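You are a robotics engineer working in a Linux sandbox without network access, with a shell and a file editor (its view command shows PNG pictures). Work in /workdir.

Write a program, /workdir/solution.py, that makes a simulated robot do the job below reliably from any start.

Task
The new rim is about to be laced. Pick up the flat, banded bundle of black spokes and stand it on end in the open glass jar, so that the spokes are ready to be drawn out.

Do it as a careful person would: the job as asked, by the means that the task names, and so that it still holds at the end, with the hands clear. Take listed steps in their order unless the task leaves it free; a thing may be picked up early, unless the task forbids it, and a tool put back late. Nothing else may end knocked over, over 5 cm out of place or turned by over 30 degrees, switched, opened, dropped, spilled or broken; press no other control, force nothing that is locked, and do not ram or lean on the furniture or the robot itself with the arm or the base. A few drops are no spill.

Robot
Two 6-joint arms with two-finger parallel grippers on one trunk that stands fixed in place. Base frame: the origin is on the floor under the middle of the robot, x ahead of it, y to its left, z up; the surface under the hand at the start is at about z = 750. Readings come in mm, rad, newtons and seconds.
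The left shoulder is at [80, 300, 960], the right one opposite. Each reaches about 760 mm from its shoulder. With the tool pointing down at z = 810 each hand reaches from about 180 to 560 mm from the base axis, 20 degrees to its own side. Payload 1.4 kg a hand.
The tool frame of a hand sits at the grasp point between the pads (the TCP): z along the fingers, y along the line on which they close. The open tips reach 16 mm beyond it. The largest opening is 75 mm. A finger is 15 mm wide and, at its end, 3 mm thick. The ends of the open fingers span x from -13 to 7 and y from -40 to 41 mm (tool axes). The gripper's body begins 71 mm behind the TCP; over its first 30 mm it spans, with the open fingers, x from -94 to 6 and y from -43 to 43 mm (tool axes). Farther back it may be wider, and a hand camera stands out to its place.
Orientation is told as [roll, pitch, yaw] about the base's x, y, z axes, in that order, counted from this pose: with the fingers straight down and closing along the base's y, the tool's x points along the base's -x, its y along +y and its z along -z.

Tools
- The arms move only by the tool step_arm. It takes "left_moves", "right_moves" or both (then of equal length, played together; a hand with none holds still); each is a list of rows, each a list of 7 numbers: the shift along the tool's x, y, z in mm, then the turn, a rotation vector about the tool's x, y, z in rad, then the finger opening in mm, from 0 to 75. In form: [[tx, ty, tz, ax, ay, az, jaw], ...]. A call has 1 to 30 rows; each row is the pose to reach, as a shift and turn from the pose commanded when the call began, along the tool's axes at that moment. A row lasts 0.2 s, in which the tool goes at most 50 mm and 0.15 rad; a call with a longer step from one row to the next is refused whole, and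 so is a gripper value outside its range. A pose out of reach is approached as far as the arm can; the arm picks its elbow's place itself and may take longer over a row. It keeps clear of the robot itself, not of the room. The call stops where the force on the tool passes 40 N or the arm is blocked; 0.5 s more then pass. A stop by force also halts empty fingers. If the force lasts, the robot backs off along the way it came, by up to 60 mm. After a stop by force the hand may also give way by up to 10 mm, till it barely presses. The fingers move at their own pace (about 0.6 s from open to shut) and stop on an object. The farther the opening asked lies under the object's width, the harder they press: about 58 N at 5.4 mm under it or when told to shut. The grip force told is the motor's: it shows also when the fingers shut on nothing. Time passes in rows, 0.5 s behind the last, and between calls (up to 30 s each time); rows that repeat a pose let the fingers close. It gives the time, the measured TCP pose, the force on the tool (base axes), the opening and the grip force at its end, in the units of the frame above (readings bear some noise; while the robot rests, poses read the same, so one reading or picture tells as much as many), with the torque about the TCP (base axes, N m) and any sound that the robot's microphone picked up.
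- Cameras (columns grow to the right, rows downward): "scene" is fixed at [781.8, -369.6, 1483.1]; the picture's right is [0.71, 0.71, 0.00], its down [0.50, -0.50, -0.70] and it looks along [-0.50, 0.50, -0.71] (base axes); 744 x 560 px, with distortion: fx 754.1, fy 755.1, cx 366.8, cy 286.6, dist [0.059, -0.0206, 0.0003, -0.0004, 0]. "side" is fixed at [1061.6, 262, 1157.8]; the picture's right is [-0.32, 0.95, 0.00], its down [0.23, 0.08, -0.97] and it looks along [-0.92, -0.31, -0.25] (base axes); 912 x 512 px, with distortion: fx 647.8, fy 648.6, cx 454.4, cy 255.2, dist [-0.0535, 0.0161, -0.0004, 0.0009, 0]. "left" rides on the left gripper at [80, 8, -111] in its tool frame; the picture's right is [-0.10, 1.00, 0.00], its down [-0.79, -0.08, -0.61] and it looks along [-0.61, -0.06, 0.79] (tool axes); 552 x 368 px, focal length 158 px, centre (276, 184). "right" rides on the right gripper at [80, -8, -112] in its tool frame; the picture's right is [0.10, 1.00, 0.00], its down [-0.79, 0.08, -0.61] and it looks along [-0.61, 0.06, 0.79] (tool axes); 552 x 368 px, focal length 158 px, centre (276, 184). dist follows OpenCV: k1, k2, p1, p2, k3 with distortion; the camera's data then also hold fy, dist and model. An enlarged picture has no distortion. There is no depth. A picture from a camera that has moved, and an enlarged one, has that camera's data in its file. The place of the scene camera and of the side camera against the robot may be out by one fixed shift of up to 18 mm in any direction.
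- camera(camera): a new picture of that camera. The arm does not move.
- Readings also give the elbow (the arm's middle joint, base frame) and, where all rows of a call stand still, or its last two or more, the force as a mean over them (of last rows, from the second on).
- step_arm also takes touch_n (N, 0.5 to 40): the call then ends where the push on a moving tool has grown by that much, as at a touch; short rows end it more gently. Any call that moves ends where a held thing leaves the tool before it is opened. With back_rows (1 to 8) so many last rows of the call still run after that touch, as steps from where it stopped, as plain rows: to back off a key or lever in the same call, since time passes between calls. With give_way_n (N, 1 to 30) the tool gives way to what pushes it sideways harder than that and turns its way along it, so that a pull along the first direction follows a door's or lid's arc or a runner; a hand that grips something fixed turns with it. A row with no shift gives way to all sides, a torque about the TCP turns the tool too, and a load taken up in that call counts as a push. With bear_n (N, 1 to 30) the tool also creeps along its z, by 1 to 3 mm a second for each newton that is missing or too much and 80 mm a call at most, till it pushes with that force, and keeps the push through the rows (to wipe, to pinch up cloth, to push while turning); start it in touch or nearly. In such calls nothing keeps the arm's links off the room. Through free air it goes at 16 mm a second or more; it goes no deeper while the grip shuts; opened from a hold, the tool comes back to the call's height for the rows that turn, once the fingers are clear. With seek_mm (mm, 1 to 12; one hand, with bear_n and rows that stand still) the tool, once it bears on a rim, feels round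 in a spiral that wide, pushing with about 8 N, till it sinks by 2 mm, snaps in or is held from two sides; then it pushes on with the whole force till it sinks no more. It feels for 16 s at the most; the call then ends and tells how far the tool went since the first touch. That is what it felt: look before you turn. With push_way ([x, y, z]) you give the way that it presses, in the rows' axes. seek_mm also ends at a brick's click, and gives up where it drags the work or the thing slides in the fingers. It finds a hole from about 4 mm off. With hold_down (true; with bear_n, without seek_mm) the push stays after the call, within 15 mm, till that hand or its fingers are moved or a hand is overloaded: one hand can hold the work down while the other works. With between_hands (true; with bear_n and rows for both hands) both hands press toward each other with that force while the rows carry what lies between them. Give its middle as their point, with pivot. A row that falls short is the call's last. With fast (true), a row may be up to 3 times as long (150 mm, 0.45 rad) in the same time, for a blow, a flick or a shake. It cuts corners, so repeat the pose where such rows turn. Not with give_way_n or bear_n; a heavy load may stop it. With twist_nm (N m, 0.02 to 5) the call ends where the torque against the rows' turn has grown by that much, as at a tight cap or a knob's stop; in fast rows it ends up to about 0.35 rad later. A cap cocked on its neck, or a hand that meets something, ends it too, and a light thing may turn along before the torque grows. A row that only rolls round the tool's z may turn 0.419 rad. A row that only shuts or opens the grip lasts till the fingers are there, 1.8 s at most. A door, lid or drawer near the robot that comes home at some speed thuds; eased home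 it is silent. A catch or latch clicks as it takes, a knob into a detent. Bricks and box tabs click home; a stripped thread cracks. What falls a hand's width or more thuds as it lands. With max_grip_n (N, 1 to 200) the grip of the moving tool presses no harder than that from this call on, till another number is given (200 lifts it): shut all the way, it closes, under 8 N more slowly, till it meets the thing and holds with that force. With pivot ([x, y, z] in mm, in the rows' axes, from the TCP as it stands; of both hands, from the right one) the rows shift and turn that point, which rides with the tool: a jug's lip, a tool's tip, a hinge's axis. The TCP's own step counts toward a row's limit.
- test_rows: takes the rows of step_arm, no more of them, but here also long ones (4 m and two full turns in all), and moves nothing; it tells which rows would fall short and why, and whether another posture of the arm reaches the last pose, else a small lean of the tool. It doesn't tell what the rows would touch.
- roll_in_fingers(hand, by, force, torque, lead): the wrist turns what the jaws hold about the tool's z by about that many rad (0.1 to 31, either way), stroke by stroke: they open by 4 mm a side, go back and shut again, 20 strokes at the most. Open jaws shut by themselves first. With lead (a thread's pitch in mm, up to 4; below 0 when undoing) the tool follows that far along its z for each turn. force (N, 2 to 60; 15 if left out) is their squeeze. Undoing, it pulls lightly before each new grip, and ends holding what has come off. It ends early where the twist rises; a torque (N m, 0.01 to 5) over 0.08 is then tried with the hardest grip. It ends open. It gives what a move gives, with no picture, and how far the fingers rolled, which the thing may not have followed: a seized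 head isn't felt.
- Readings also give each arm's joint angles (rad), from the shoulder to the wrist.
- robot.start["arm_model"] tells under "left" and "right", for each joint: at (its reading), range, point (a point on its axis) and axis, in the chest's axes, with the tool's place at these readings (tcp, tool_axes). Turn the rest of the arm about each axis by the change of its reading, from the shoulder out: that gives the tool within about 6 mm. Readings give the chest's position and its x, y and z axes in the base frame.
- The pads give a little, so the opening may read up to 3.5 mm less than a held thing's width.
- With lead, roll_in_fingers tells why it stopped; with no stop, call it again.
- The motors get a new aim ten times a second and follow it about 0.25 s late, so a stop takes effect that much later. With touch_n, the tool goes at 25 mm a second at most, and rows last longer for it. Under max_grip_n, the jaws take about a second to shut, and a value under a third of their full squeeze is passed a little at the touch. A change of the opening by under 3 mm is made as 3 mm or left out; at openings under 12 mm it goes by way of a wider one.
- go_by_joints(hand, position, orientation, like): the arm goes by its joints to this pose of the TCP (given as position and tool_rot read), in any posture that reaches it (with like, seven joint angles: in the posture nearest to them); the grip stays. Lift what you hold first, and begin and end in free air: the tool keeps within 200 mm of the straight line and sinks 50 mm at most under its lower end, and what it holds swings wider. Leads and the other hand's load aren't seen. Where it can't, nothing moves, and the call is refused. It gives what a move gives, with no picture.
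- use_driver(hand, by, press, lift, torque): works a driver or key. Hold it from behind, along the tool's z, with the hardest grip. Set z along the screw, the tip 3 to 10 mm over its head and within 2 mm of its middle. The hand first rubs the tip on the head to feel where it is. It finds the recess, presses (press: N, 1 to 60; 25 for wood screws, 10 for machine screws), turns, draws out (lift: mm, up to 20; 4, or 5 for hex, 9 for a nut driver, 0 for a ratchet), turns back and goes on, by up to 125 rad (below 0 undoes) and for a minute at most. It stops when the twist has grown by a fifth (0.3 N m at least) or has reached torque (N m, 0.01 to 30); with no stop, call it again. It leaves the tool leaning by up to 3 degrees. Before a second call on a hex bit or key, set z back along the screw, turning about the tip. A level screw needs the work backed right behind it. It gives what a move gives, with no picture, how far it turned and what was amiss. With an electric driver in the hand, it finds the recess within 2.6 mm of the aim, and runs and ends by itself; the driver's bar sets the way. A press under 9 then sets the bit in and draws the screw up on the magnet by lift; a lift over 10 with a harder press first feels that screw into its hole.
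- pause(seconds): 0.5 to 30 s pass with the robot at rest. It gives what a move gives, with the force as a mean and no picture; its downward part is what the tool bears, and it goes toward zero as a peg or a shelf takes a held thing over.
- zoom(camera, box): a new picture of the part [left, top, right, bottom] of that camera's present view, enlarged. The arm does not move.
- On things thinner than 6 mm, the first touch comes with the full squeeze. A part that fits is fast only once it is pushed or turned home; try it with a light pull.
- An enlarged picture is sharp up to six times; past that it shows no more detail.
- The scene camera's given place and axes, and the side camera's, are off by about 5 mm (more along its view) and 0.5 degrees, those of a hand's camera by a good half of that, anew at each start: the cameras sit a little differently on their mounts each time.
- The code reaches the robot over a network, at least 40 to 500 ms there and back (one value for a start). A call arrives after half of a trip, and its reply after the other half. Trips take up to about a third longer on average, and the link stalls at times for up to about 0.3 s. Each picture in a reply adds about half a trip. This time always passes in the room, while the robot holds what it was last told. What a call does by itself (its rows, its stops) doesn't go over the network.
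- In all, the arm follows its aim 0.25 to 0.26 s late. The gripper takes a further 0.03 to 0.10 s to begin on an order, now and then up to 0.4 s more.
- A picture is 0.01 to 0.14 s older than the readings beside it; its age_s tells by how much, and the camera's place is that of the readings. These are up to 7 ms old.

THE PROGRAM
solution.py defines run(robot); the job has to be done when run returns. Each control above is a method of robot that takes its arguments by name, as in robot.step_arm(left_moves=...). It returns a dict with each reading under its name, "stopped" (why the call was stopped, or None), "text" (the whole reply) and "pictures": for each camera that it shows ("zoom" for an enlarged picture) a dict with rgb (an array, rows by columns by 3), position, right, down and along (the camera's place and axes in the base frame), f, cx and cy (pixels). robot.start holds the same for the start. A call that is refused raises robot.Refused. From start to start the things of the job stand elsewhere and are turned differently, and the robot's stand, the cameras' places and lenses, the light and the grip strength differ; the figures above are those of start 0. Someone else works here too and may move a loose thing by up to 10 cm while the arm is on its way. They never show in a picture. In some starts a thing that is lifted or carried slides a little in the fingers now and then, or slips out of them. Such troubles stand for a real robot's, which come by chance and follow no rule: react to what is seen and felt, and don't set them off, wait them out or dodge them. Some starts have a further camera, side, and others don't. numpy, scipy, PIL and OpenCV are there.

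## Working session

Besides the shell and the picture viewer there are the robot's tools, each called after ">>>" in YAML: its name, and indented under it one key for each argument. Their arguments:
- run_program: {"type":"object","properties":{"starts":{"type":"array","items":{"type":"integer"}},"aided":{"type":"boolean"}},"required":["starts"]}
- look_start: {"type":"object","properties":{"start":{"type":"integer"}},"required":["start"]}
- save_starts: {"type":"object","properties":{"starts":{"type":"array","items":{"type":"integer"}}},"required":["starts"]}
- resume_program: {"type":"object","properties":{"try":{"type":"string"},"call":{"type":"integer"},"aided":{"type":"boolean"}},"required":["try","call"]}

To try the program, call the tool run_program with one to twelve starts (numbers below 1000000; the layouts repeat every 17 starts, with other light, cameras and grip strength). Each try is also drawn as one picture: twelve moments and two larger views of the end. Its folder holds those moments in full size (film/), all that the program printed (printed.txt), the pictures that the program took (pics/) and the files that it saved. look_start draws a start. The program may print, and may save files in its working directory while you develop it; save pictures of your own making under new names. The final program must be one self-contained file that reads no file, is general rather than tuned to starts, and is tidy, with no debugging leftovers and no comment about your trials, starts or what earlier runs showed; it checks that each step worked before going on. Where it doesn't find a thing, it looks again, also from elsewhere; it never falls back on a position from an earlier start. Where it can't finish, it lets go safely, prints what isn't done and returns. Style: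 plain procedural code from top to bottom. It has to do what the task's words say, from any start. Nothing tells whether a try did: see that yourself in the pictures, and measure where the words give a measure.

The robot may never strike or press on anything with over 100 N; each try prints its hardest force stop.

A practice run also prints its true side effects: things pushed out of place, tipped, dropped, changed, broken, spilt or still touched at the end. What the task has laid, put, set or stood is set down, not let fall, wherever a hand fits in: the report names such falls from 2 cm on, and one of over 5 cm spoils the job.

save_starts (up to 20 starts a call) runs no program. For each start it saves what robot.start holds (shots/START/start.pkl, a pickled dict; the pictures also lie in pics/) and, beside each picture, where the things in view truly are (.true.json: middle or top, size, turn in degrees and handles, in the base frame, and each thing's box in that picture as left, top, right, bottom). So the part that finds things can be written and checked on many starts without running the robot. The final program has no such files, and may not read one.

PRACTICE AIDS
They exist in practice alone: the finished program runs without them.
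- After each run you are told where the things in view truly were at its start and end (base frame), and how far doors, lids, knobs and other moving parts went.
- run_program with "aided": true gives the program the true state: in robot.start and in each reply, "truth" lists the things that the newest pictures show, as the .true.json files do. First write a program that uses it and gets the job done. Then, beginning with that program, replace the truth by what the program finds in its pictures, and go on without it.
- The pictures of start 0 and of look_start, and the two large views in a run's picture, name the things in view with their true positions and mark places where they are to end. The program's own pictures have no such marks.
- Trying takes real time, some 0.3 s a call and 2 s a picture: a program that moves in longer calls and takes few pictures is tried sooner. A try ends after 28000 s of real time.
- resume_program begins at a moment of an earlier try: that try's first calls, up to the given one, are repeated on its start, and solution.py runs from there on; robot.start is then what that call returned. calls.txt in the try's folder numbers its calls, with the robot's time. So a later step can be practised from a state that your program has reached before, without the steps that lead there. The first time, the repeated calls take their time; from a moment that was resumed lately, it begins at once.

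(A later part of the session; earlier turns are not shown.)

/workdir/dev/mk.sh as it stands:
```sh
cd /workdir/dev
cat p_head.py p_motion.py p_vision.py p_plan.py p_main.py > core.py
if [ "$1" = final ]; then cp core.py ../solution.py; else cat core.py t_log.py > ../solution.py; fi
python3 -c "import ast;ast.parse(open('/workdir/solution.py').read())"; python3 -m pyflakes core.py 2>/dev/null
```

```bash
cd /workdir/dev; sed -n 720,990p /workdir/solution.py
```

```text
    return enlarge(rig, camera, picture, box_corners((jar + 70 * UP, np.eye(3)), (60, 60, 75)))


def spot_jar(rig, camera, picture, middle, reach):
    """How well the best match for the jar within reach of `middle` fits, and its pose."""
    rises, spreads = ((0,), JAR_LEVEL) if camera == "scene" else ((-12, 0, 12), JAR_FREE)
    guess = find_jar(picture, middle, reach, rises)
    return fit_jar(jar_close_up(rig, camera, picture, guess[0]), guess, spreads)


def jar_moved(rig, if_unseen=False):
    """Tells whether the scene camera shows the jar at a new place, and notes that place."""
    score, (jar, _) = spot_jar(rig, "scene", shoot(rig, "scene"), np.r_[rig["jar"][:2], TABLE], 130)
    if score < 0.5:
        return if_unseen
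    last, rig["jar in scene"] = rig["jar in scene"], jar
    moved = length(jar - rig["jar"]) > 50 if last is None else length(jar - last) > 12
    if moved:
        rig["jar"] = jar
    return moved


def stands(rig, camera, picture, jar):
    return standing_match(jar_close_up(rig, camera, picture, jar[0] + 20 * UP), jar) > 0.6


def survey(rig):
    """Looks for the jar and the bundle by the scene camera, then as far as needed by the hands' cameras.

    Gives whether the bundle stands in the jar, and else its pose and the clutter round it, if it is seen.
    """
    jar_score, bundle_score, bundle, clutter = 0.45, 0.6, None, None
    for camera, swing in (("scene", 0), ("right", 0.6), ("left", -0.6), ("right", 0.1), ("left", -0.1)):
        for hand in HANDS:
            park(rig, hand)
        if camera in HANDS:
            lookout = BASE[camera] + 330 * heading(swing) + 40 * UP, tool_axes(swing, 0.45)
            travel_to(rig, camera, lookout, floor=JAR_TOP)
        picture = shoot(rig, camera)
        score, jar = spot_jar(rig, camera, picture, WORK_MIDDLE, WORK_REACH)
        if camera == "scene":
            rig["jar in scene"] = jar[0] if score > 0.5 else None
        if score > jar_score:
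            jar_score, rig["jar"] = score, jar[0]
        match, pose = find_bundle(picture, WORK_MIDDLE + HALF_THICKNESS * UP, WORK_REACH)
        if match > bundle_score and (score < 0.45 or gap_beside_jar(spine(pose), jar[0]) > -20):
            bundle_score, bundle, clutter = match, pose, clutter_map(picture, pose)
        if rig["carried"] and score > 0.45 and bundle_score < 0.72 and stands(rig, camera, picture, jar):
            return True, None, None
        if jar_score > 0.6 and bundle_score > 0.72:
            break
    return False, bundle, clutter


def look_from_above(rig, hand, grip, expected):
    """Hovers over the bundle. Gives its pose as this hand sees it and notes the jar's, or gives None."""
    pose = overhead(hand, compose(expected, sighting_poses(grip)[0]), rig["jar"])
    if not park(rig, other_hand(hand)) or not travel_to(rig, hand, pose, floor=JAR_TOP) or jar_moved(rig):
        return None
    picture = shoot(rig, hand)
    score, guess = find_bundle(picture, np.r_[expected[0][:2], TABLE + HALF_THICKNESS], 60)
    bundle = measure_bundle(rig, hand, guess, LYING_FREE, picture) if score > 0.5 else None
    if bundle is None or length(bundle[0] - expected[0]) > 60:
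        return None
    jar = rig["jar"] + np.clip(bundle[0] - expected[0], -30, 30)
    score, seen = spot_jar(rig, hand, picture, jar, 120)
    rig["jar"] = seen[0] if score > 0.55 else jar
    return bundle


# ---------------------------------------------------------------- the job

def approach(rig, bundle, clutter, failures):
    """Chooses a grip and hovers for it; chooses anew if the closer look shows that it no longer suits."""
    for _ in range(3):
        _, hand, style, purpose = choose_plan(level(bundle), rig["jar"], clutter, failures)
        grip = grip_pose(*style)
        enough = np.clip(grip_ease(hand, level(bundle), grip, rig["jar"]) - 0.2, 0, 0.5)
        bundle = look_from_above(rig, hand, grip, bundle)
        if bundle is None or grip_ease(hand, level(bundle), grip, rig["jar"]) > enough:
            return hand, style, purpose, bundle
    return hand, style, purpose, None


def close_in(rig, hand, grip, bundle):
    """Brings the fingers close over the bundle, looking on the way. Gives its pose, or None."""
    sight = max((compose(level(bundle), pose) for pose in sighting_poses(grip)),
                key=lambda pose: min(ease(hand, pose, rig["jar"]), 0.7))
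    bundle = measure_bundle(rig, hand, bundle, LYING_FREE) if travel_to(rig, hand, sight) else None
    if bundle is None or jar_moved(rig) or not travel_to(rig, hand, shifted(compose(bundle, grip), 40 * UP)):
        return None
    nudge(rig, hand, shifted(compose(bundle, grip), 22 * UP))
    return measure_bundle(rig, hand, bundle, LYING_LEVEL)


def lift(rig, hand):
    go_straight(rig, hand, shifted(read_pose(rig, hand), 50 * UP), step=8)


def pick_up(rig, hand, grip, bundle):
    if not touch_down(rig, hand, compose(bundle, grip)):
        return False
    set_jaw(rig, hand, 0.0)
    if holds(rig, hand):
        rig["carried"] = True
        lift(rig, hand)
    return holds(rig, hand)


def pose_at_better_place(rig, hand, grip, bundle, clutter, purpose):
    """The tool's pose with the bundle on bare table near by; the tilt seen in it is the wrist's error."""
    _, place = choose_place(hand, grip, rig["jar"], *free_places(bundle, rig["jar"], clutter, purpose))
    return compose((place[0], levelling(bundle[1][:, 2]).T @ place[1]), grip)


def drag(rig, hand, grip, bundle, clutter):
    """Rests the shut fingertips on the bundle and draws it over the table to where it can be gripped."""
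    goal = pose_at_better_place(rig, hand, grip, bundle, clutter, "drag")[0]
    set_jaw(rig, hand, 0.0)
    if touch_down(rig, hand, shifted(compose(bundle, grip), 2 * HALF_THICKNESS * UP)):
        for _ in range(2):
            rest = (goal - read_pose(rig, hand)[0]) * [1, 1, 0]
            go_straight(rig, hand, shifted(rig["aim"][hand], rest - 2 * UP), step=8)
    lift(rig, hand)


def lay_down(rig, hand, grip, bundle, clutter):
    """Sets the held bundle down near where it lay, with its banded end in easy reach."""
    for _ in range(3):
        jar_moved(rig)
        pose = pose_at_better_place(rig, hand, grip, bundle, clutter, "turn")
        arrived = travel_to(rig, hand, shifted(pose, 45 * UP), inverse(grip))
        if not holds(rig, hand):
            return
        if arrived and (not jar_moved(rig) or ease(hand, pose, rig["jar"]) > 1):
            break
        travel_to(rig, hand, overhead(hand, rig["aim"][hand], rig["jar"]), inverse(grip))
    else:
        go_straight(rig, hand, overhead(hand, pose, rig["jar"]))
    touch_down(rig, hand, pose)


def pose_for_jar(rig, hand, held, jar, yaw, height):
    """The tool's pose for the bundle at that height in the jar; the tilt seen in the jar is the wrist's error."""
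    tool, upright = read_pose(rig, hand)[0], levelling(jar[1][:, 2])
    position, axes = compose(in_jar(tool + upright @ (jar[0] - tool), yaw, height), inverse(held))
    return position, upright.T @ axes


def steer(rig, hand, held, jar, yaw, heights):
    """Takes the bundle down the jar through these heights. Tells whether nothing stopped it."""
    return all(nudge(rig, hand, pose_for_jar(rig, hand, held, jar, yaw, height), step=8 if height > 40 else 4)
               for height in heights)


def carry_to_jar(rig, hand, held):
    """Brings the bundle over the jar's mouth. Gives its pose in the hand, the jar's pose and the heading."""
    jar_moved(rig)
    travel_to(rig, hand, overhead(hand, rig["aim"][hand], rig["jar"]), held)
    for attempt in range(4):
        reach, yaw, side = choose_way_in(hand, inverse(held), rig["jar"])
        pose = compose(beside_jar(rig["jar"], yaw, side * (-1) ** (attempt // 2)), inverse(held))
        if reach < 0 or not holds(rig, hand):
            return None
        if not travel_to(rig, hand, pose, held, JAR_TOP) or jar_moved(rig):
            continue
        picture = shoot(rig, hand)
        seen = measure_held(rig, hand, picture, held)
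        if seen is None:
            continue
        held = seen
        score, jar = spot_jar(rig, hand, picture, rig["jar"], 120)
        if score < 0.45:
            continue
        off, rig["jar"] = length(jar[0] - rig["jar"]), jar[0]
        sag = rig["aim"][hand][0][2] - read_pose(rig, hand)[0][2]
        pose = pose_for_jar(rig, hand, held, jar, yaw, OVER_MOUTH + max(sag, 0))
        if off > 50 or not travel_to(rig, hand, pose, held):
            continue
        held = measure_held(rig, hand, shoot(rig, hand), held) or held
        if steer(rig, hand, held, jar, yaw, [115.0]) and not jar_moved(rig, if_unseen=attempt == 0):
            return held, jar, yaw
    return None


def lower_into_jar(rig, hand, held, jar, yaw):
    """Lowers the bundle to the jar's floor, just short of the rim. Gives the jar's pose, or None if hindered."""
    if not steer(rig, hand, held, jar, yaw, [85.0, 60.0, 42.0]):
        return None
    picture = shoot(rig, hand)
    held = measure_held(rig, hand, picture, held) or held
    rim = enlarge(rig, hand, picture, box_corners((jar[0] + 95 * UP, np.eye(3)), (48, 48, 15)))
    score, seen = fit_jar(rim, jar, JAR_KNOWN)
    if score > 0.1:
        jar = seen
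    elif jar_moved(rig, if_unseen=True):
        return None
    if not steer(rig, hand, held, jar, yaw, [30.0, 19.0, 10.0]):
        return None
    steer(rig, hand, held, jar, yaw, [4.0, -1.0])
    for _ in range(3):
        miss = (pose_for_jar(rig, hand, held, jar, yaw, 0.0)[0] - read_pose(rig, hand)[0]) @ heading(yaw)
        if abs(miss) < 1.3:
            break
        go_straight(rig, hand, shifted(rig["aim"][hand], miss * heading(yaw)))
    return jar


def stand_in_jar(rig, hand, held, jar, yaw):
    """Sets the bundle down in the jar, or else takes it out again. Tells whether it is seen to stand."""
    over_mouth = shifted(rig["aim"][hand], 35 * UP)
    jar = lower_into_jar(rig, hand, held, jar, yaw)
    if jar is None:
        go_straight(rig, hand, over_mouth, step=8)
        return False
    set_jaw(rig, hand, OPEN)
    position, axes = read_pose(rig, hand)
    go_straight(rig, hand, (position - 30 * axes[:, 2] + 60 * UP, rig["aim"][hand][1]))
    return stands(rig, hand, shoot(rig, hand), jar)


def clear_hand(rig, hand):
    """Opens the fingers and raises the hand above the jar's top."""
    set_jaw(rig, hand, OPEN)
    if read_pose(rig, hand)[0][2] < TABLE + 55:
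        lift(rig, hand)
    if read_pose(rig, hand)[0][2] < JAR_TOP + 30:
        travel_to(rig, hand, overhead(hand, rig["aim"][hand], rig["jar"]))


def have_a_go(rig, failures):
    """One round of looking and acting, which ends with empty hands. Gives what is still amiss, or None."""
    done, bundle, clutter = survey(rig)
    if done:
        return None
    if rig["jar"] is None or bundle is None:
        return "the jar was not found" if rig["jar"] is None else "the bundle was not found"
    hand, style, purpose, bundle = approach(rig, bundle, clutter, failures)
    grip = grip_pose(*style)
    bundle = bundle and close_in(rig, hand, grip, bundle)
    amiss = "the bundle could not be picked up"
    failures.append((hand, style))
    if bundle is not None and purpose == "drag":
        drag(rig, hand, grip, bundle, clutter)
    elif bundle is not None and pick_up(rig, hand, grip, bundle):
        amiss = "the bundle could not be brought into the jar"
        failures.clear()
        over_jar = carry_to_jar(rig, hand, inverse(grip)) if purpose == "stand" else None
        if over_jar is not None and stand_in_jar(rig, hand, *over_jar):
            amiss = None
        if holds(rig, hand):
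            lay_down(rig, hand, grip, bundle, clutter)
    clear_hand(rig, hand)
    return amiss


def run(robot):
    rig = {"robot": robot, "reading": robot.start, "jaw": dict.fromkeys(HANDS, OPEN),
           "jar": None, "jar in scene": None, "carried": False}
    rig["aim"] = {hand: read_pose(rig, hand) for hand in HANDS}
    failures = []
    for _ in range(ATTEMPTS):
        amiss = have_a_go(rig, failures)
        if amiss is None:
            break
    for hand in HANDS:
        park(rig, hand)
    print("The bundle stands in the jar." if amiss is None else f"Not done: {amiss}.")
```

```bash
cd /workdir/dev; awk 'length>120{print FILENAME": "FNR": "length}' p_*.py; awk '{if(length>m)m=length}END{print m}' core.py; for f in p_head p_motion p_vision p_plan p_main; do echo "== $f"; head -3 $f.py | cat -A | cut -c1-80; tail -3 $f.py | cat -A | cut -c1-80; done
python3 - <<'E'
import ast,re,collections
src=open('core.py').read(); t=ast.parse(src)
names=collections.Counter(n.id for n in ast.walk(t) if isinstance(n,ast.Name) and isinstance(n.ctx,ast.Load))
for n in t.body:
    if isinstance(n,ast.FunctionDef):
        if names[n.name]==0: print('unused fn',n.name)
        loads={m.id for m in ast.walk(n) if isinstance(m,ast.Name) and isinstance(m.ctx,ast.Load)}
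        for a in n.args.args:
            if a.arg not in loads: print('unused arg',n.name,a.arg)
        for m in ast.walk(n):
            if isinstance(m,ast.Name) and isinstance(m.ctx,ast.Store) and m.id not in loads and m.id!='_': print('unused local',n.name,m.id)
    if isinstance(n,ast.Assign):
        for m in ast.walk(n):
            if isinstance(m,ast.Name) and isinstance(m.ctx,ast.Store) and names[m.id]==0: print('unused const',m.id)
E
```

```text
114
== p_head
"""Stands the flat bundle of spokes, heads up, in the open glass jar.$
$
All lengths are in mm and all angles in rad. A pose is a pair (position, axes),$
# Off the jar's axis: where the bundle meets the rim, and where its foot is put 
RIM_OFFSET, FOOT_OFFSET, LEAN = 31.5, 16.3, 0.105$
OVER_MOUTH = JAR_HEIGHT - JAR_FLOOR + 35$
== p_motion
$
# ---------------------------------------------------------------- geometry$
$
    yaw = 0.4 * np.sign(BASE[hand][1])$
    pose = BASE[hand] + 300 * heading(yaw) - 30 * UP, tool_axes(yaw, 0.0)$
    return length(rig["aim"][hand][0] - pose[0]) < 5 or travel_to(rig, hand, pos
== p_vision
$
# ---------------------------------------------------------------- seeing$
$
    edges = ndimage.binary_propagation(contrast > 0.4, np.ones((3, 3)), contrast
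    regions = ndimage.label(shown & ~ndimage.binary_dilation(edges))[0]$
    return np.where(shown, 2.0 * (regions != regions[65, 65]), 0.3)$
== p_plan
$
$
# ---------------------------------------------------------------- choosing$
                score = choose_place(hand, grip, jar, places, worth, here)[0] - 
                best = max(best, (score - 0.3 * abs(tilt) - 0.002 * abs(spot), h
    return best$
== p_main
$
$
# ---------------------------------------------------------------- looking$
    for hand in HANDS:$
        park(rig, hand)$
    print("The bundle stands in the jar." if amiss is None else f"Not done: {ami
unused fn run
```

```bash
cd /workdir/dev; sed -i '1i\\' p_motion.py; sed -i '1i\\' p_vision.py; sh mk.sh final; grep -n -B3 -- '^# ------' ../solution.py | head -40; md5sum ../solution.py; grep -n 'open(\|truth\|print(\|pickle\|imwrite' ../solution.py
```

```text
60-OVER_MOUTH = JAR_HEIGHT - JAR_FLOOR + 35
61-
62-
63:# ---------------------------------------------------------------- geometry
--
183-    return (outside - radii).min(axis=-1)
184-
185-
186:# ---------------------------------------------------------------- moving
--
298-    return length(rig["aim"][hand][0] - pose[0]) < 5 or travel_to(rig, hand, pose, floor=JAR_TOP)
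299-
300-
301:# ---------------------------------------------------------------- seeing
--
544-    return np.where(shown, 2.0 * (regions != regions[65, 65]), 0.3)
545-
546-
547:# ---------------------------------------------------------------- choosing
--
694-    return best
695-
696-
697:# ---------------------------------------------------------------- looking
--
789-    return bundle
790-
791-
792:# ---------------------------------------------------------------- the job
906d8163b9e5ba77032b315dc9397007  ../solution.py
989:    print("The bundle stands in the jar." if amiss is None else f"Not done: {amiss}.")
```

>>> run_program:
  starts: [102,103,104,105,106,107,108,109,110,111,112,113]

```text
start 102: the program ran to its end; ended at 118 s after 65 calls; force stops 0; side effects: none; picture: runs/021_start102/film.png
truly, at the start (base frame, mm): bundle of spokes middle [442.0, 21.0, 752.0], turned 80.0 degrees; glass jar middle [537.0, 8.0, 801.0], turned 74.0 degrees; spoke nipple middle [663.0, 340.0, 876.0], turned 37.0 degrees; spoke nipple middle [658.0, 374.0, 870.0], turned 27.0 degrees; spanner middle [635.0, -300.0, 754.0], turned -78.0 degrees; spoke nipple middle [675.0, 306.0, 878.0], turned 32.0 degrees; spoke nipple middle [661.0, 409.0, 863.0], turned 42.0 degrees; spoke nipple middle [694.0, 276.0, 878.0], turned 31.0 degrees; spoke nipple middle [672.0, 442.0, 853.0], turned 23.0 degrees; spoke nipple middle [718.0, 250.0, 875.0], turned 34.0 degrees; spoke 3 anticlockwise of the valve hole middle [721.0, 358.0, 842.0], turned to -0.0 degrees (shut 0.0, open 25.0); spoke 5 anticlockwise of the valve hole middle [724.0, 342.0, 842.0], turned to 0.0 degrees (shut 0.0, open 25.0); spoke 4 anticlockwise of the valve hole middle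 [728.0, 368.0, 867.0], turned to -0.0 degrees (shut 0.0, open 25.0); spoke 2 anticlockwise of the valve hole middle [727.0, 383.0, 862.0], turned to -0.0 degrees (shut 0.0, open 25.0); spoke nipple middle [689.0, 471.0, 843.0], turned 46.0 degrees; spoke nipple middle [748.0, 231.0, 870.0], turned 22.0 degrees
truly, at the end (base frame, mm): bundle of spokes middle [554.0, -95.0, 828.0], turned -41.0 degrees; glass jar middle [534.0, -74.0, 801.0], turned 73.0 degrees; spoke nipple middle [658.0, 374.0, 870.0], turned 27.0 degrees; spoke nipple middle [661.0, 409.0, 863.0], turned 42.0 degrees; spoke nipple middle [663.0, 340.0, 876.0], turned 37.0 degrees; spoke nipple middle [672.0, 442.0, 853.0], turned 23.0 degrees; spoke nipple middle [675.0, 306.0, 878.0], turned 32.0 degrees; spanner middle [635.0, -300.0, 754.0], turned -78.0 degrees; spoke nipple middle [689.0, 471.0, 843.0], turned 46.0 degrees; kitchen scale tare button middle [644.0, -575.0, 769.0], slid to -0.0 (shut 0.0, open 2.0); spoke nipple middle [694.0, 276.0, 878.0], turned 31.0 degrees; spoke 2 anticlockwise of the valve hole middle [727.0, 383.0, 862.0], turned to -0.0 degrees (shut 0.0, open 25.0); spoke 3 anticlockwise of the valve hole middle [721.0, 358.0, 842.0], turned to -0.0 degrees (shut 0.0, open 25.0); spoke 4 anticlockwise of the valve hole middle [728.0, 368.0, 867.0], turned to -0.0 degrees (shut 0.0, open 25.0); spoke 5 anticlockwise of the valve hole middle [724.0, 342.0, 842.0], turned to 0.0 degrees (shut 0.0, open 25.0); spoke 1 anticlockwise of the valve hole middle [733.0, 419.0, 825.0], turned to -0.0 degrees (shut 0.0, open 25.0)
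truly, parts that move: spoke 3 anticlockwise of the valve hole turns from 0 (shut) to 25 (open) degrees: -0 at the start, -0 to -0 on the way, -0 at the end; spoke 5 anticlockwise of the valve hole turns from 0 (shut) to 25 (open) degrees: 0 at the start, 0 to 0 on the way, 0 at the end; spoke 4 anticlockwise of the valve hole turns from 0 (shut) to 25 (open) degrees: -0 at the start, -0 to -0 on the way, -0 at the end; spoke 2 anticlockwise of the valve hole turns from 0 (shut) to 25 (open) degrees: -0 at the start, -0 to -0 on the way, -0 at the end; spoke 6 anticlockwise of the valve hole turns from 0 (shut) to 25 (open) degrees: -0 at the start, -0 to -0 on the way, -0 at the end; kitchen scale tare button slides from 0 (shut) to 2 (open) mm: -0 at the start, -0 to -0 on the way, -0 at the end; spoke 1 anticlockwise of the valve hole turns from 0 (shut) to 25 (open) degrees: -0 at the start, -0 to -0 on the way, -0 at the end; spoke 7 anticlockwise of the valve hole turns from 0 (shut) to 25 (open) degrees: 0 at the start, 0 to 0 on the way, 0 at the end
The bundle stands in the jar.

start 103: the program ran to its end; ended at 180 s after 92 calls; force stops 0; side effects: none; picture: runs/021_start103/film.png
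truly, at the start (base frame, mm): bundle of spokes middle [515.0, -112.0, 752.0], turned -55.0 degrees; glass jar middle [475.0, 109.0, 801.0], turned -42.0 degrees; spanner middle [635.0, -300.0, 754.0], turned -78.0 degrees; spoke 3 anticlockwise of the valve hole middle [721.0, 358.0, 842.0], turned to -0.0 degrees (shut 0.0, open 25.0); spoke 1 anticlockwise of the valve hole middle [733.0, 419.0, 825.0], turned to -0.0 degrees (shut 0.0, open 25.0); axle nut middle [740.0, -235.0, 754.0], turned -90.0 degrees; spoke 27 anticlockwise of the valve hole middle [743.0, 432.0, 822.0], turned to -0.0 degrees (shut 0.0, open 25.0); spoke 9 anticlockwise of the valve hole middle [778.0, 285.0, 836.0], turned to 0.0 degrees (shut 0.0, open 25.0); kitchen scale tare button middle [644.0, -575.0, 769.0], slid to -0.0 (shut 0.0, open 2.0); oily sprocket middle [775.0, -370.0, 751.0], turned -90.0 degrees; kitchen scale middle [730.0, -520.0, 759.0], turned -90.0 degrees; sprockets on the hub middle [799.0, 363.0, 786.0], turned to -0.0 degrees (shut 0.0, open 360.0); spoked wheel middle [810.0, 369.0, 823.0], turned 140.0 degrees; worn rim middle [811.0, 370.0, 825.0], turned 140.0 degrees; wheel axle middle [811.0, 370.0, 828.0], turned to 0.0 degrees (shut 0.0, open 360.0); spoke 11 anticlockwise of the valve hole middle [840.0, 283.0, 821.0], turned to 0.0 degrees (shut 0.0, open 25.0)
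truly, at the end (base frame, mm): bundle of spokes middle [489.0, 132.0, 828.0], turned 46.0 degrees; glass jar middle [475.0, 109.0, 801.0], turned -42.0 degrees; spanner middle [635.0, -300.0, 754.0], turned -78.0 degrees; kitchen scale tare button middle [644.0, -575.0, 769.0], slid to -0.0 (shut 0.0, open 2.0); spoke 3 anticlockwise of the valve hole middle [721.0, 358.0, 842.0], turned to -0.0 degrees (shut 0.0, open 25.0); spoke 1 anticlockwise of the valve hole middle [733.0, 419.0, 825.0], turned to -0.0 degrees (shut 0.0, open 25.0); spoke 27 anticlockwise of the valve hole middle [743.0, 432.0, 822.0], turned to -0.0 degrees (shut 0.0, open 25.0); kitchen scale middle [730.0, -520.0, 759.0], turned -90.0 degrees
truly, parts that move: spoke 3 anticlockwise of the valve hole turns from 0 (shut) to 25 (open) degrees: -0 at the start, -0 to -0 on the way, -0 at the end; spoke 1 anticlockwise of the valve hole turns from 0 (shut) to 25 (open) degrees: -0 at the start, -0 to -0 on the way, -0 at the end; spoke 27 anticlockwise of the valve hole turns from 0 (shut) to 25 (open) degrees: -0 at the start, -0 to -0 on the way, -0 at the end; spoke 9 anticlockwise of the valve hole turns from 0 (shut) to 25 (open) degrees: 0 at the start, 0 to 0 on the way, 0 at the end; kitchen scale tare button slides from 0 (shut) to 2 (open) mm: -0 at the start, -0 to -0 on the way, -0 at the end; sprockets on the hub turns from 0 (shut) to 360 (open) degrees: -0 at the start, -0 to -0 on the way, -0 at the end; wheel axle turns from 0 (shut) to 360 (open) degrees: 0 at the start, 0 to 0 on the way, 0 at the end; spoke 11 anticlockwise of the valve hole turns from 0 (shut) to 25 (open) degrees: 0 at the start, 0 to 0 on the way, 0 at the end
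The bundle stands in the jar.

start 104: the program ran to its end; ended at 165 s after 82 calls; force stops 0; side effects: none; picture: runs/021_start104/film.png
truly, at the start (base frame, mm): bundle of spokes middle [455.0, -70.0, 752.0], turned 119.0 degrees; glass jar middle [600.0, 50.0, 801.0], turned -90.0 degrees; spoke nipple middle [658.0, 324.0, 870.0], turned 27.0 degrees; spoke nipple middle [663.0, 290.0, 876.0], turned 37.0 degrees; spoke nipple middle [661.0, 359.0, 863.0], turned 42.0 degrees; spanner middle [635.0, -350.0, 754.0], turned -78.0 degrees; spoke nipple middle [675.0, 256.0, 878.0], turned 32.0 degrees; spoke nipple middle [672.0, 392.0, 853.0], turned 23.0 degrees; spoke nipple middle [694.0, 226.0, 878.0], turned 31.0 degrees; spoke 3 anticlockwise of the valve hole middle [721.0, 308.0, 842.0], turned to -0.0 degrees (shut 0.0, open 25.0); spoke 5 anticlockwise of the valve hole middle [724.0, 292.0, 842.0], turned to 0.0 degrees (shut 0.0, open 25.0); spoke 4 anticlockwise of the valve hole middle [728.0, 318.0, 867.0], turned to -0.0 degrees (shut 0.0, open 25.0); spoke 2 anticlockwise of the valve hole middle [727.0, 333.0, 862.0], turned to -0.0 degrees (shut 0.0, open 25.0); spoke 1 anticlockwise of the valve hole middle [733.0, 369.0, 825.0], turned to -0.0 degrees (shut 0.0, open 25.0); spoke 6 anticlockwise of the valve hole middle [756.0, 259.0, 867.0], turned to -0.0 degrees (shut 0.0, open 25.0); spoke 27 anticlockwise of the valve hole middle [743.0, 382.0, 822.0], turned to -0.0 degrees (shut 0.0, open 25.0)
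truly, at the end (base frame, mm): bundle of spokes middle [621.0, 70.0, 828.0], turned 45.0 degrees; glass jar middle [600.0, 50.0, 801.0], turned -90.0 degrees; spoke nipple middle [661.0, 359.0, 863.0], turned 42.0 degrees; spoke nipple middle [658.0, 324.0, 870.0], turned 27.0 degrees; spoke nipple middle [672.0, 392.0, 853.0], turned 23.0 degrees; spoke nipple middle [663.0, 290.0, 876.0], turned 37.0 degrees; spanner middle [635.0, -350.0, 754.0], turned -78.0 degrees; spoke nipple middle [675.0, 256.0, 878.0], turned 32.0 degrees; spoke 2 anticlockwise of the valve hole middle [727.0, 333.0, 862.0], turned to -0.0 degrees (shut 0.0, open 25.0); spoke nipple middle [694.0, 226.0, 878.0], turned 31.0 degrees; spoke 4 anticlockwise of the valve hole middle [728.0, 318.0, 867.0], turned to -0.0 degrees (shut 0.0, open 25.0); spoke 3 anticlockwise of the valve hole middle [721.0, 308.0, 842.0], turned to -0.0 degrees (shut 0.0, open 25.0); spoke 1 anticlockwise of the valve hole middle [733.0, 369.0, 825.0], turned to -0.0 degrees (shut 0.0, open 25.0); spoke 5 anticlockwise of the valve hole middle [724.0, 292.0, 842.0], turned to 0.0 degrees (shut 0.0, open 25.0); spoke 27 anticlockwise of the valve hole middle [743.0, 382.0, 822.0], turned to -0.0 degrees (shut 0.0, open 25.0); spoke 28 anticlockwise of the valve hole middle [753.0, 390.0, 846.0], turned to -0.0 degrees (shut 0.0, open 25.0)
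truly, parts that move: spoke 3 anticlockwise of the valve hole turns from 0 (shut) to 25 (open) degrees: -0 at the start, -0 to -0 on the way, -0 at the end; spoke 5 anticlockwise of the valve hole turns from 0 (shut) to 25 (open) degrees: 0 at the start, 0 to 0 on the way, 0 at the end; spoke 4 anticlockwise of the valve hole turns from 0 (shut) to 25 (open) degrees: -0 at the start, -0 to -0 on the way, -0 at the end; spoke 2 anticlockwise of the valve hole turns from 0 (shut) to 25 (open) degrees: -0 at the start, -0 to -0 on the way, -0 at the end; spoke 1 anticlockwise of the valve hole turns from 0 (shut) to 25 (open) degrees: -0 at the start, -0 to -0 on the way, -0 at the end; spoke 6 anticlockwise of the valve hole turns from 0 (shut) to 25 (open) degrees: -0 at the start, -0 to -0 on the way, -0 at the end; spoke 27 anticlockwise of the valve hole turns from 0 (shut) to 25 (open) degrees: -0 at the start, -0 to -0 on the way, -0 at the end; kitchen scale tare button slides from 0 (shut) to 2 (open) mm: -0 at the start, -0 to -0 on the way, -0 at the end
The bundle stands in the jar.

start 105: the program ran to its end; ended at 167 s after 89 calls; force stops 0; side effects: none; picture: runs/021_start105/film.png
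truly, at the start (base frame, mm): bundle of spokes middle [348.0, -106.0, 752.0], turned -99.0 degrees; glass jar middle [421.0, 85.0, 801.0], turned 133.0 degrees; spoke nipple middle [608.0, 324.0, 870.0], turned 27.0 degrees; spoke nipple middle [613.0, 290.0, 876.0], turned 37.0 degrees; spoke nipple middle [625.0, 256.0, 878.0], turned 32.0 degrees; spanner middle [585.0, -350.0, 754.0], turned -78.0 degrees; spoke nipple middle [644.0, 226.0, 878.0], turned 31.0 degrees; spoke 3 anticlockwise of the valve hole middle [671.0, 308.0, 842.0], turned to -0.0 degrees (shut 0.0, open 25.0); spoke 5 anticlockwise of the valve hole middle [674.0, 292.0, 842.0], turned to 0.0 degrees (shut 0.0, open 25.0); spoke 4 anticlockwise of the valve hole middle [678.0, 318.0, 867.0], turned to -0.0 degrees (shut 0.0, open 25.0); spoke 2 anticlockwise of the valve hole middle [677.0, 333.0, 862.0], turned to -0.0 degrees (shut 0.0, open 25.0); spoke nipple middle [668.0, 200.0, 875.0], turned 34.0 degrees; spoke 1 anticlockwise of the valve hole middle [683.0, 369.0, 825.0], turned to -0.0 degrees (shut 0.0, open 25.0); spoke 6 anticlockwise of the valve hole middle [706.0, 259.0, 867.0], turned to -0.0 degrees (shut 0.0, open 25.0); spoke 27 anticlockwise of the valve hole middle [693.0, 382.0, 822.0], turned to -0.0 degrees (shut 0.0, open 25.0); spoke 28 anticlockwise of the valve hole middle [703.0, 390.0, 846.0], turned to -0.0 degrees (shut 0.0, open 25.0)
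truly, at the end (base frame, mm): bundle of spokes middle [424.0, 89.0, 815.0], turned 44.0 degrees; glass jar middle [421.0, 85.0, 801.0], turned 133.0 degrees; spoke nipple middle [608.0, 324.0, 870.0], turned 27.0 degrees; spoke nipple middle [613.0, 290.0, 876.0], turned 37.0 degrees; spanner middle [585.0, -350.0, 754.0], turned -78.0 degrees; spoke nipple middle [625.0, 256.0, 878.0], turned 32.0 degrees; spoke 2 anticlockwise of the valve hole middle [677.0, 333.0, 862.0], turned to -0.0 degrees (shut 0.0, open 25.0); spoke 4 anticlockwise of the valve hole middle [678.0, 318.0, 867.0], turned to -0.0 degrees (shut 0.0, open 25.0); spoke 3 anticlockwise of the valve hole middle [671.0, 308.0, 842.0], turned to -0.0 degrees (shut 0.0, open 25.0); spoke 1 anticlockwise of the valve hole middle [683.0, 369.0, 825.0], turned to -0.0 degrees (shut 0.0, open 25.0); spoke nipple middle [644.0, 226.0, 878.0], turned 31.0 degrees; spoke 5 anticlockwise of the valve hole middle [674.0, 292.0, 842.0], turned to 0.0 degrees (shut 0.0, open 25.0); spoke 27 anticlockwise of the valve hole middle [693.0, 382.0, 822.0], turned to -0.0 degrees (shut 0.0, open 25.0); spoke 28 anticlockwise of the valve hole middle [703.0, 390.0, 846.0], turned to -0.0 degrees (shut 0.0, open 25.0); spoke 26 anticlockwise of the valve hole middle [714.0, 398.0, 838.0], turned to -0.0 degrees (shut 0.0, open 25.0); spoke nipple middle [668.0, 200.0, 875.0], turned 34.0 degrees
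truly, parts that move: spoke 3 anticlockwise of the valve hole turns from 0 (shut) to 25 (open) degrees: -0 at the start, -0 to -0 on the way, -0 at the end; spoke 5 anticlockwise of the valve hole turns from 0 (shut) to 25 (open) degrees: 0 at the start, 0 to 0 on the way, 0 at the end; spoke 4 anticlockwise of the valve hole turns from 0 (shut) to 25 (open) degrees: -0 at the start, -0 to -0 on the way, -0 at the end; spoke 2 anticlockwise of the valve hole turns from 0 (shut) to 25 (open) degrees: -0 at the start, -0 to -0 on the way, -0 at the end; spoke 1 anticlockwise of the valve hole turns from 0 (shut) to 25 (open) degrees: -0 at the start, -0 to -0 on the way, -0 at the end; spoke 6 anticlockwise of the valve hole turns from 0 (shut) to 25 (open) degrees: -0 at the start, -0 to -0 on the way, -0 at the end; spoke 27 anticlockwise of the valve hole turns from 0 (shut) to 25 (open) degrees: -0 at the start, -0 to -0 on the way, -0 at the end; spoke 28 anticlockwise of the valve hole turns from 0 (shut) to 25 (open) degrees: -0 at the start, -0 to -0 on the way, -0 at the end
The bundle stands in the jar.

start 106: the program ran to its end; ended at 205 s after 90 calls; force stops 0; side effects: none; picture: runs/021_start106/film.png
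truly, at the start (base frame, mm): bundle of spokes middle [502.0, -139.0, 752.0], turned 81.0 degrees; glass jar middle [550.0, 100.0, 801.0], turned -90.0 degrees; spanner middle [585.0, -300.0, 754.0], turned -78.0 degrees; spoke nipple middle [644.0, 276.0, 878.0], turned 31.0 degrees; spoke nipple middle [668.0, 250.0, 875.0], turned 34.0 degrees; spoke 3 anticlockwise of the valve hole middle [671.0, 358.0, 842.0], turned to -0.0 degrees (shut 0.0, open 25.0); spoke nipple middle [698.0, 231.0, 870.0], turned 22.0 degrees; spoke 7 anticlockwise of the valve hole middle [715.0, 292.0, 842.0], turned to 0.0 degrees (shut 0.0, open 25.0); spoke 8 anticlockwise of the valve hole middle [718.0, 299.0, 868.0], turned to 0.0 degrees (shut 0.0, open 25.0); axle nut middle [690.0, -235.0, 754.0], turned -90.0 degrees; spoke 9 anticlockwise of the valve hole middle [728.0, 285.0, 836.0], turned to 0.0 degrees (shut 0.0, open 25.0); spoke nipple middle [730.0, 218.0, 863.0], turned 40.0 degrees; kitchen scale tare button middle [594.0, -575.0, 769.0], slid to -0.0 (shut 0.0, open 2.0); oily sprocket middle [725.0, -370.0, 751.0], turned -90.0 degrees; sprockets on the hub middle [749.0, 363.0, 786.0], turned to -0.0 degrees (shut 0.0, open 360.0); spoked wheel middle [760.0, 369.0, 823.0], turned 140.0 degrees
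truly, at the end (base frame, mm): bundle of spokes middle [571.0, 118.0, 828.0], turned 40.0 degrees; glass jar middle [550.0, 100.0, 801.0], turned -90.0 degrees; spanner middle [585.0, -300.0, 754.0], turned -78.0 degrees; kitchen scale tare button middle [594.0, -575.0, 769.0], slid to -0.0 (shut 0.0, open 2.0); spoke nipple middle [644.0, 276.0, 878.0], turned 31.0 degrees; spoke 3 anticlockwise of the valve hole middle [671.0, 358.0, 842.0], turned to -0.0 degrees (shut 0.0, open 25.0); spoke 5 anticlockwise of the valve hole middle [674.0, 342.0, 842.0], turned to 0.0 degrees (shut 0.0, open 25.0); spoke 1 anticlockwise of the valve hole middle [683.0, 419.0, 825.0], turned to -0.0 degrees (shut 0.0, open 25.0); spoke 27 anticlockwise of the valve hole middle [693.0, 432.0, 822.0], turned to -0.0 degrees (shut 0.0, open 25.0); spoke nipple middle [668.0, 250.0, 875.0], turned 34.0 degrees; spoke 28 anticlockwise of the valve hole middle [703.0, 440.0, 846.0], turned to -0.0 degrees (shut 0.0, open 25.0); spoke 26 anticlockwise of the valve hole middle [714.0, 448.0, 838.0], turned to -0.0 degrees (shut 0.0, open 25.0); kitchen scale middle [680.0, -520.0, 759.0], turned -90.0 degrees; spoke 8 anticlockwise of the valve hole middle [718.0, 299.0, 868.0], turned to 0.0 degrees (shut 0.0, open 25.0); spoke 7 anticlockwise of the valve hole middle [715.0, 292.0, 842.0], turned to 0.0 degrees (shut 0.0, open 25.0); spoke nipple middle [698.0, 231.0, 870.0], turned 22.0 degrees
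truly, parts that move: spoke 3 anticlockwise of the valve hole turns from 0 (shut) to 25 (open) degrees: -0 at the start, -0 to -0 on the way, -0 at the end; spoke 7 anticlockwise of the valve hole turns from 0 (shut) to 25 (open) degrees: 0 at the start, 0 to 0 on the way, 0 at the end; spoke 8 anticlockwise of the valve hole turns from 0 (shut) to 25 (open) degrees: 0 at the start, 0 to 0 on the way, 0 at the end; spoke 9 anticlockwise of the valve hole turns from 0 (shut) to 25 (open) degrees: 0 at the start, 0 to 0 on the way, 0 at the end; kitchen scale tare button slides from 0 (shut) to 2 (open) mm: -0 at the start, -0 to -0 on the way, -0 at the end; sprockets on the hub turns from 0 (shut) to 360 (open) degrees: -0 at the start, -0 to -0 on the way, -0 at the end; wheel axle turns from 0 (shut) to 360 (open) degrees: 0 at the start, 0 to 0 on the way, 0 at the end; spoke 2 anticlockwise of the valve hole turns from 0 (shut) to 25 (open) degrees: -0 at the start, -0 to -0 on the way, -0 at the end
The bundle stands in the jar.

start 107: the program ran to its end; ended at 103 s after 55 calls; force stops 0; side effects: none; picture: runs/021_start107/film.png
truly, at the start (base frame, mm): bundle of spokes middle [418.0, -110.0, 752.0], turned 89.0 degrees; glass jar middle [600.0, 100.0, 801.0], turned -90.0 degrees; spoke nipple middle [663.0, 340.0, 876.0], turned 37.0 degrees; spoke nipple middle [658.0, 374.0, 870.0], turned 27.0 degrees; spanner middle [635.0, -300.0, 754.0], turned -78.0 degrees; spoke nipple middle [675.0, 306.0, 878.0], turned 32.0 degrees; spoke nipple middle [694.0, 276.0, 878.0], turned 31.0 degrees; spoke nipple middle [718.0, 250.0, 875.0], turned 34.0 degrees; spoke 3 anticlockwise of the valve hole middle [721.0, 358.0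, 842.0], turned to -0.0 degrees (shut 0.0, open 25.0); spoke 5 anticlockwise of the valve hole middle [724.0, 342.0, 842.0], turned to 0.0 degrees (shut 0.0, open 25.0); spoke 4 anticlockwise of the valve hole middle [728.0, 368.0, 867.0], turned to -0.0 degrees (shut 0.0, open 25.0); spoke nipple middle [748.0, 231.0, 870.0], turned 22.0 degrees; spoke 6 anticlockwise of the valve hole middle [756.0, 309.0, 867.0], turned to -0.0 degrees (shut 0.0, open 25.0); spoke 1 anticlockwise of the valve hole middle [733.0, 419.0, 825.0], turned to -0.0 degrees (shut 0.0, open 25.0); spoke 7 anticlockwise of the valve hole middle [765.0, 292.0, 842.0], turned to 0.0 degrees (shut 0.0, open 25.0); spoke 8 anticlockwise of the valve hole middle [768.0, 299.0, 868.0], turned to 0.0 degrees (shut 0.0, open 25.0)
truly, at the end (base frame, mm): bundle of spokes middle [616.0, 122.0, 827.0], turned 53.0 degrees; glass jar middle [600.0, 100.0, 801.0], turned -90.0 degrees; spoke nipple middle [658.0, 374.0, 870.0], turned 27.0 degrees; spoke nipple middle [663.0, 340.0, 876.0], turned 37.0 degrees; spoke nipple middle [675.0, 306.0, 878.0], turned 32.0 degrees; spanner middle [635.0, -300.0, 754.0], turned -78.0 degrees; kitchen scale tare button middle [644.0, -575.0, 769.0], slid to -0.0 (shut 0.0, open 2.0); spoke nipple middle [694.0, 276.0, 878.0], turned 31.0 degrees; spoke 3 anticlockwise of the valve hole middle [721.0, 358.0, 842.0], turned to -0.0 degrees (shut 0.0, open 25.0); spoke 4 anticlockwise of the valve hole middle [728.0, 368.0, 867.0], turned to -0.0 degrees (shut 0.0, open 25.0); spoke 5 anticlockwise of the valve hole middle [724.0, 342.0, 842.0], turned to 0.0 degrees (shut 0.0, open 25.0); spoke 1 anticlockwise of the valve hole middle [733.0, 419.0, 825.0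], turned to -0.0 degrees (shut 0.0, open 25.0); spoke nipple middle [718.0, 250.0, 875.0], turned 34.0 degrees; kitchen scale middle [730.0, -520.0, 759.0], turned -90.0 degrees; spoke 6 anticlockwise of the valve hole middle [756.0, 309.0, 867.0], turned to -0.0 degrees (shut 0.0, open 25.0)
truly, parts that move: spoke 3 anticlockwise of the valve hole turns from 0 (shut) to 25 (open) degrees: -0 at the start, -0 to -0 on the way, -0 at the end; spoke 5 anticlockwise of the valve hole turns from 0 (shut) to 25 (open) degrees: 0 at the start, 0 to 0 on the way, 0 at the end; spoke 4 anticlockwise of the valve hole turns from 0 (shut) to 25 (open) degrees: -0 at the start, -0 to -0 on the way, -0 at the end; spoke 6 anticlockwise of the valve hole turns from 0 (shut) to 25 (open) degrees: -0 at the start, -0 to -0 on the way, -0 at the end; spoke 1 anticlockwise of the valve hole turns from 0 (shut) to 25 (open) degrees: -0 at the start, -0 to -0 on the way, -0 at the end; spoke 7 anticlockwise of the valve hole turns from 0 (shut) to 25 (open) degrees: 0 at the start, 0 to 0 on the way, 0 at the end; spoke 8 anticlockwise of the valve hole turns from 0 (shut) to 25 (open) degrees: 0 at the start, 0 to 0 on the way, 0 at the end; kitchen scale tare button slides from 0 (shut) to 2 (open) mm: -0 at the start, -0 to -0 on the way, -0 at the end
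The bundle stands in the jar.

start 108: the program ran to its end; ended at 182 s after 89 calls; force stops 0; side effects: none; picture: runs/021_start108/film.png
truly, at the start (base frame, mm): bundle of spokes middle [455.0, -132.0, 752.0], turned -175.0 degrees; glass jar middle [550.0, 50.0, 801.0], turned -90.0 degrees; spoke nipple middle [608.0, 324.0, 870.0], turned 27.0 degrees; spoke nipple middle [613.0, 290.0, 876.0], turned 37.0 degrees; spoke nipple middle [611.0, 359.0, 863.0], turned 42.0 degrees; spoke nipple middle [625.0, 256.0, 878.0], turned 32.0 degrees; spanner middle [585.0, -350.0, 754.0], turned -78.0 degrees; spoke nipple middle [622.0, 392.0, 853.0], turned 23.0 degrees; spoke nipple middle [644.0, 226.0, 878.0], turned 31.0 degrees; spoke nipple middle [639.0, 421.0, 843.0], turned 46.0 degrees; spoke 3 anticlockwise of the valve hole middle [671.0, 308.0, 842.0], turned to -0.0 degrees (shut 0.0, open 25.0); spoke 5 anticlockwise of the valve hole middle [674.0, 292.0, 842.0], turned to 0.0 degrees (shut 0.0, open 25.0); spoke 4 anticlockwise of the valve hole middle [678.0, 318.0, 867.0], turned to -0.0 degrees (shut 0.0, open 25.0); spoke 2 anticlockwise of the valve hole middle [677.0, 333.0, 862.0], turned to -0.0 degrees (shut 0.0, open 25.0); spoke 1 anticlockwise of the valve hole middle [683.0, 369.0, 825.0], turned to -0.0 degrees (shut 0.0, open 25.0); spoke 6 anticlockwise of the valve hole middle [706.0, 259.0, 867.0], turned to -0.0 degrees (shut 0.0, open 25.0)
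truly, at the end (base frame, mm): bundle of spokes middle [574.0, 66.0, 828.0], turned 33.0 degrees; glass jar middle [550.0, 50.0, 801.0], turned -90.0 degrees; spoke nipple middle [611.0, 359.0, 863.0], turned 42.0 degrees; spoke nipple middle [608.0, 324.0, 870.0], turned 27.0 degrees; spoke nipple middle [622.0, 392.0, 853.0], turned 23.0 degrees; spanner middle [585.0, -350.0, 754.0], turned -78.0 degrees; spoke nipple middle [613.0, 290.0, 876.0], turned 37.0 degrees; spoke nipple middle [639.0, 421.0, 843.0], turned 46.0 degrees; spoke nipple middle [625.0, 256.0, 878.0], turned 32.0 degrees; spoke 2 anticlockwise of the valve hole middle [677.0, 333.0, 862.0], turned to -0.0 degrees (shut 0.0, open 25.0); spoke 4 anticlockwise of the valve hole middle [678.0, 318.0, 867.0], turned to -0.0 degrees (shut 0.0, open 25.0); spoke 3 anticlockwise of the valve hole middle [671.0, 308.0, 842.0], turned to -0.0 degrees (shut 0.0, open 25.0); spoke nipple middle [644.0, 226.0, 878.0], turned 31.0 degrees; spoke 1 anticlockwise of the valve hole middle [683.0, 369.0, 825.0], turned to -0.0 degrees (shut 0.0, open 25.0); spoke 5 anticlockwise of the valve hole middle [674.0, 292.0, 842.0], turned to 0.0 degrees (shut 0.0, open 25.0); spoke 27 anticlockwise of the valve hole middle [693.0, 382.0, 822.0], turned to -0.0 degrees (shut 0.0, open 25.0)
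truly, parts that move: spoke 3 anticlockwise of the valve hole turns from 0 (shut) to 25 (open) degrees: -0 at the start, -0 to -0 on the way, -0 at the end; spoke 5 anticlockwise of the valve hole turns from 0 (shut) to 25 (open) degrees: 0 at the start, 0 to 0 on the way, 0 at the end; spoke 4 anticlockwise of the valve hole turns from 0 (shut) to 25 (open) degrees: -0 at the start, -0 to -0 on the way, -0 at the end; spoke 2 anticlockwise of the valve hole turns from 0 (shut) to 25 (open) degrees: -0 at the start, -0 to -0 on the way, -0 at the end; spoke 1 anticlockwise of the valve hole turns from 0 (shut) to 25 (open) degrees: -0 at the start, -0 to -0 on the way, -0 at the end; spoke 6 anticlockwise of the valve hole turns from 0 (shut) to 25 (open) degrees: -0 at the start, -0 to -0 on the way, -0 at the end; kitchen scale tare button slides from 0 (shut) to 2 (open) mm: -0 at the start, -0 to -0 on the way, -0 at the end; spoke 27 anticlockwise of the valve hole turns from 0 (shut) to 25 (open) degrees: -0 at the start, -0 to -0 on the way, -0 at the end
The bundle stands in the jar.

start 109: the program ran to its end; ended at 265 s after 121 calls; force stops 0; side effects: none; picture: runs/021_start109/film.png
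truly, at the start (base frame, mm): bundle of spokes middle [460.0, -37.0, 752.0], turned -117.0 degrees; glass jar middle [537.0, 199.0, 801.0], turned 97.0 degrees; spanner middle [685.0, -250.0, 754.0], turned -78.0 degrees; spoke nipple middle [713.0, 390.0, 876.0], turned 37.0 degrees; spoke nipple middle [708.0, 424.0, 870.0], turned 27.0 degrees; spoke nipple middle [711.0, 459.0, 863.0], turned 42.0 degrees; spoke nipple middle [722.0, 492.0, 853.0], turned 23.0 degrees; spoke 5 anticlockwise of the valve hole middle [774.0, 392.0, 842.0], turned to 0.0 degrees (shut 0.0, open 25.0); spoke 3 anticlockwise of the valve hole middle [771.0, 408.0, 842.0], turned to -0.0 degrees (shut 0.0, open 25.0); spoke 4 anticlockwise of the valve hole middle [778.0, 418.0, 867.0], turned to -0.0 degrees (shut 0.0, open 25.0); spoke 2 anticlockwise of the valve hole middle [777.0, 433.0, 862.0], turned to -0.0 degrees (shut 0.0, open 25.0); spoke 6 anticlockwise of the valve hole middle [806.0, 359.0, 867.0], turned to -0.0 degrees (shut 0.0, open 25.0); spoke 8 anticlockwise of the valve hole middle [818.0, 349.0, 868.0], turned to 0.0 degrees (shut 0.0, open 25.0); spoke 1 anticlockwise of the valve hole middle [783.0, 469.0, 825.0], turned to -0.0 degrees (shut 0.0, open 25.0); kitchen scale middle [780.0, -470.0, 759.0], turned -90.0 degrees; spoke 27 anticlockwise of the valve hole middle [793.0, 482.0, 822.0], turned to -0.0 degrees (shut 0.0, open 25.0)
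truly, at the end (base frame, mm): bundle of spokes middle [564.0, 192.0, 827.0], turned -16.0 degrees; glass jar middle [537.0, 199.0, 801.0], turned 97.0 degrees; spoke nipple middle [708.0, 424.0, 870.0], turned 27.0 degrees; spoke nipple middle [713.0, 390.0, 876.0], turned 37.0 degrees; spoke nipple middle [711.0, 459.0, 863.0], turned 42.0 degrees; spoke nipple middle [722.0, 492.0, 853.0], turned 23.0 degrees; spanner middle [685.0, -250.0, 754.0], turned -78.0 degrees; spoke 3 anticlockwise of the valve hole middle [771.0, 408.0, 842.0], turned to -0.0 degrees (shut 0.0, open 25.0); spoke 2 anticlockwise of the valve hole middle [777.0, 433.0, 862.0], turned to -0.0 degrees (shut 0.0, open 25.0); spoke 4 anticlockwise of the valve hole middle [778.0, 418.0, 867.0], turned to -0.0 degrees (shut 0.0, open 25.0); spoke 5 anticlockwise of the valve hole middle [774.0, 392.0, 842.0], turned to 0.0 degrees (shut 0.0, open 25.0)
truly, parts that move: spoke 5 anticlockwise of the valve hole turns from 0 (shut) to 25 (open) degrees: 0 at the start, 0 to 0 on the way, 0 at the end; spoke 3 anticlockwise of the valve hole turns from 0 (shut) to 25 (open) degrees: -0 at the start, -0 to -0 on the way, -0 at the end; spoke 4 anticlockwise of the valve hole turns from 0 (shut) to 25 (open) degrees: -0 at the start, -0 to -0 on the way, -0 at the end; spoke 2 anticlockwise of the valve hole turns from 0 (shut) to 25 (open) degrees: -0 at the start, -0 to -0 on the way, -0 at the end; spoke 6 anticlockwise of the valve hole turns from 0 (shut) to 25 (open) degrees: -0 at the start, -0 to -0 on the way, -0 at the end; spoke 8 anticlockwise of the valve hole turns from 0 (shut) to 25 (open) degrees: 0 at the start, 0 to 0 on the way, 0 at the end; spoke 1 anticlockwise of the valve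 hole turns from 0 (shut) to 25 (open) degrees: -0 at the start, -0 to -0 on the way, -0 at the end; spoke 27 anticlockwise of the valve hole turns from 0 (shut) to 25 (open) degrees: -0 at the start, -0 to -0 on the way, -0 at the end
The bundle stands in the jar.

start 110: the program ran to its end; ended at 196 s after 91 calls; force stops 0; side effects: none; picture: runs/021_start110/film.png
truly, at the start (base frame, mm): bundle of spokes middle [414.0, 17.0, 752.0], turned 112.0 degrees; glass jar middle [573.0, 92.0, 801.0], turned -92.0 degrees; spanner middle [635.0, -250.0, 754.0], turned -78.0 degrees; spoke nipple middle [663.0, 390.0, 876.0], turned 37.0 degrees; spoke nipple middle [675.0, 356.0, 878.0], turned 32.0 degrees; spoke nipple middle [658.0, 424.0, 870.0], turned 27.0 degrees; spoke nipple middle [694.0, 326.0, 878.0], turned 31.0 degrees; spoke nipple middle [661.0, 459.0, 863.0], turned 42.0 degrees; spoke nipple middle [718.0, 300.0, 875.0], turned 34.0 degrees; spoke nipple middle [672.0, 492.0, 853.0], turned 23.0 degrees; spoke 5 anticlockwise of the valve hole middle [724.0, 392.0, 842.0], turned to 0.0 degrees (shut 0.0, open 25.0); spoke 3 anticlockwise of the valve hole middle [721.0, 408.0, 842.0], turned to -0.0 degrees (shut 0.0, open 25.0); spoke nipple middle [748.0, 281.0, 870.0], turned 22.0 degrees; spoke 4 anticlockwise of the valve hole middle [728.0, 418.0, 867.0], turned to -0.0 degrees (shut 0.0, open 25.0); kitchen scale tare button middle [644.0, -525.0, 769.0], slid to -0.0 (shut 0.0, open 2.0); spoke 2 anticlockwise of the valve hole middle [727.0, 433.0, 862.0], turned to -0.0 degrees (shut 0.0, open 25.0)
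truly, at the end (base frame, mm): bundle of spokes middle [596.0, 107.0, 827.0], turned 33.0 degrees; glass jar middle [573.0, 92.0, 801.0], turned -93.0 degrees; spoke nipple middle [658.0, 424.0, 870.0], turned 27.0 degrees; spoke nipple middle [663.0, 390.0, 876.0], turned 37.0 degrees; spoke nipple middle [661.0, 459.0, 863.0], turned 42.0 degrees; spoke nipple middle [675.0, 356.0, 878.0], turned 32.0 degrees; spoke nipple middle [672.0, 492.0, 853.0], turned 23.0 degrees; kitchen scale tare button middle [644.0, -525.0, 769.0], slid to -0.0 (shut 0.0, open 2.0); spoke nipple middle [694.0, 326.0, 878.0], turned 31.0 degrees; spanner middle [635.0, -250.0, 754.0], turned -78.0 degrees; spoke 3 anticlockwise of the valve hole middle [721.0, 408.0, 842.0], turned to -0.0 degrees (shut 0.0, open 25.0); spoke 4 anticlockwise of the valve hole middle [728.0, 418.0, 867.0], turned to -0.0 degrees (shut 0.0, open 25.0); spoke 2 anticlockwise of the valve hole middle [727.0, 433.0, 862.0], turned to -0.0 degrees (shut 0.0, open 25.0); spoke 5 anticlockwise of the valve hole middle [724.0, 392.0, 842.0], turned to 0.0 degrees (shut 0.0, open 25.0); spoke nipple middle [718.0, 300.0, 875.0], turned 34.0 degrees; spoke nipple middle [712.0, 545.0, 831.0], turned 22.0 degrees
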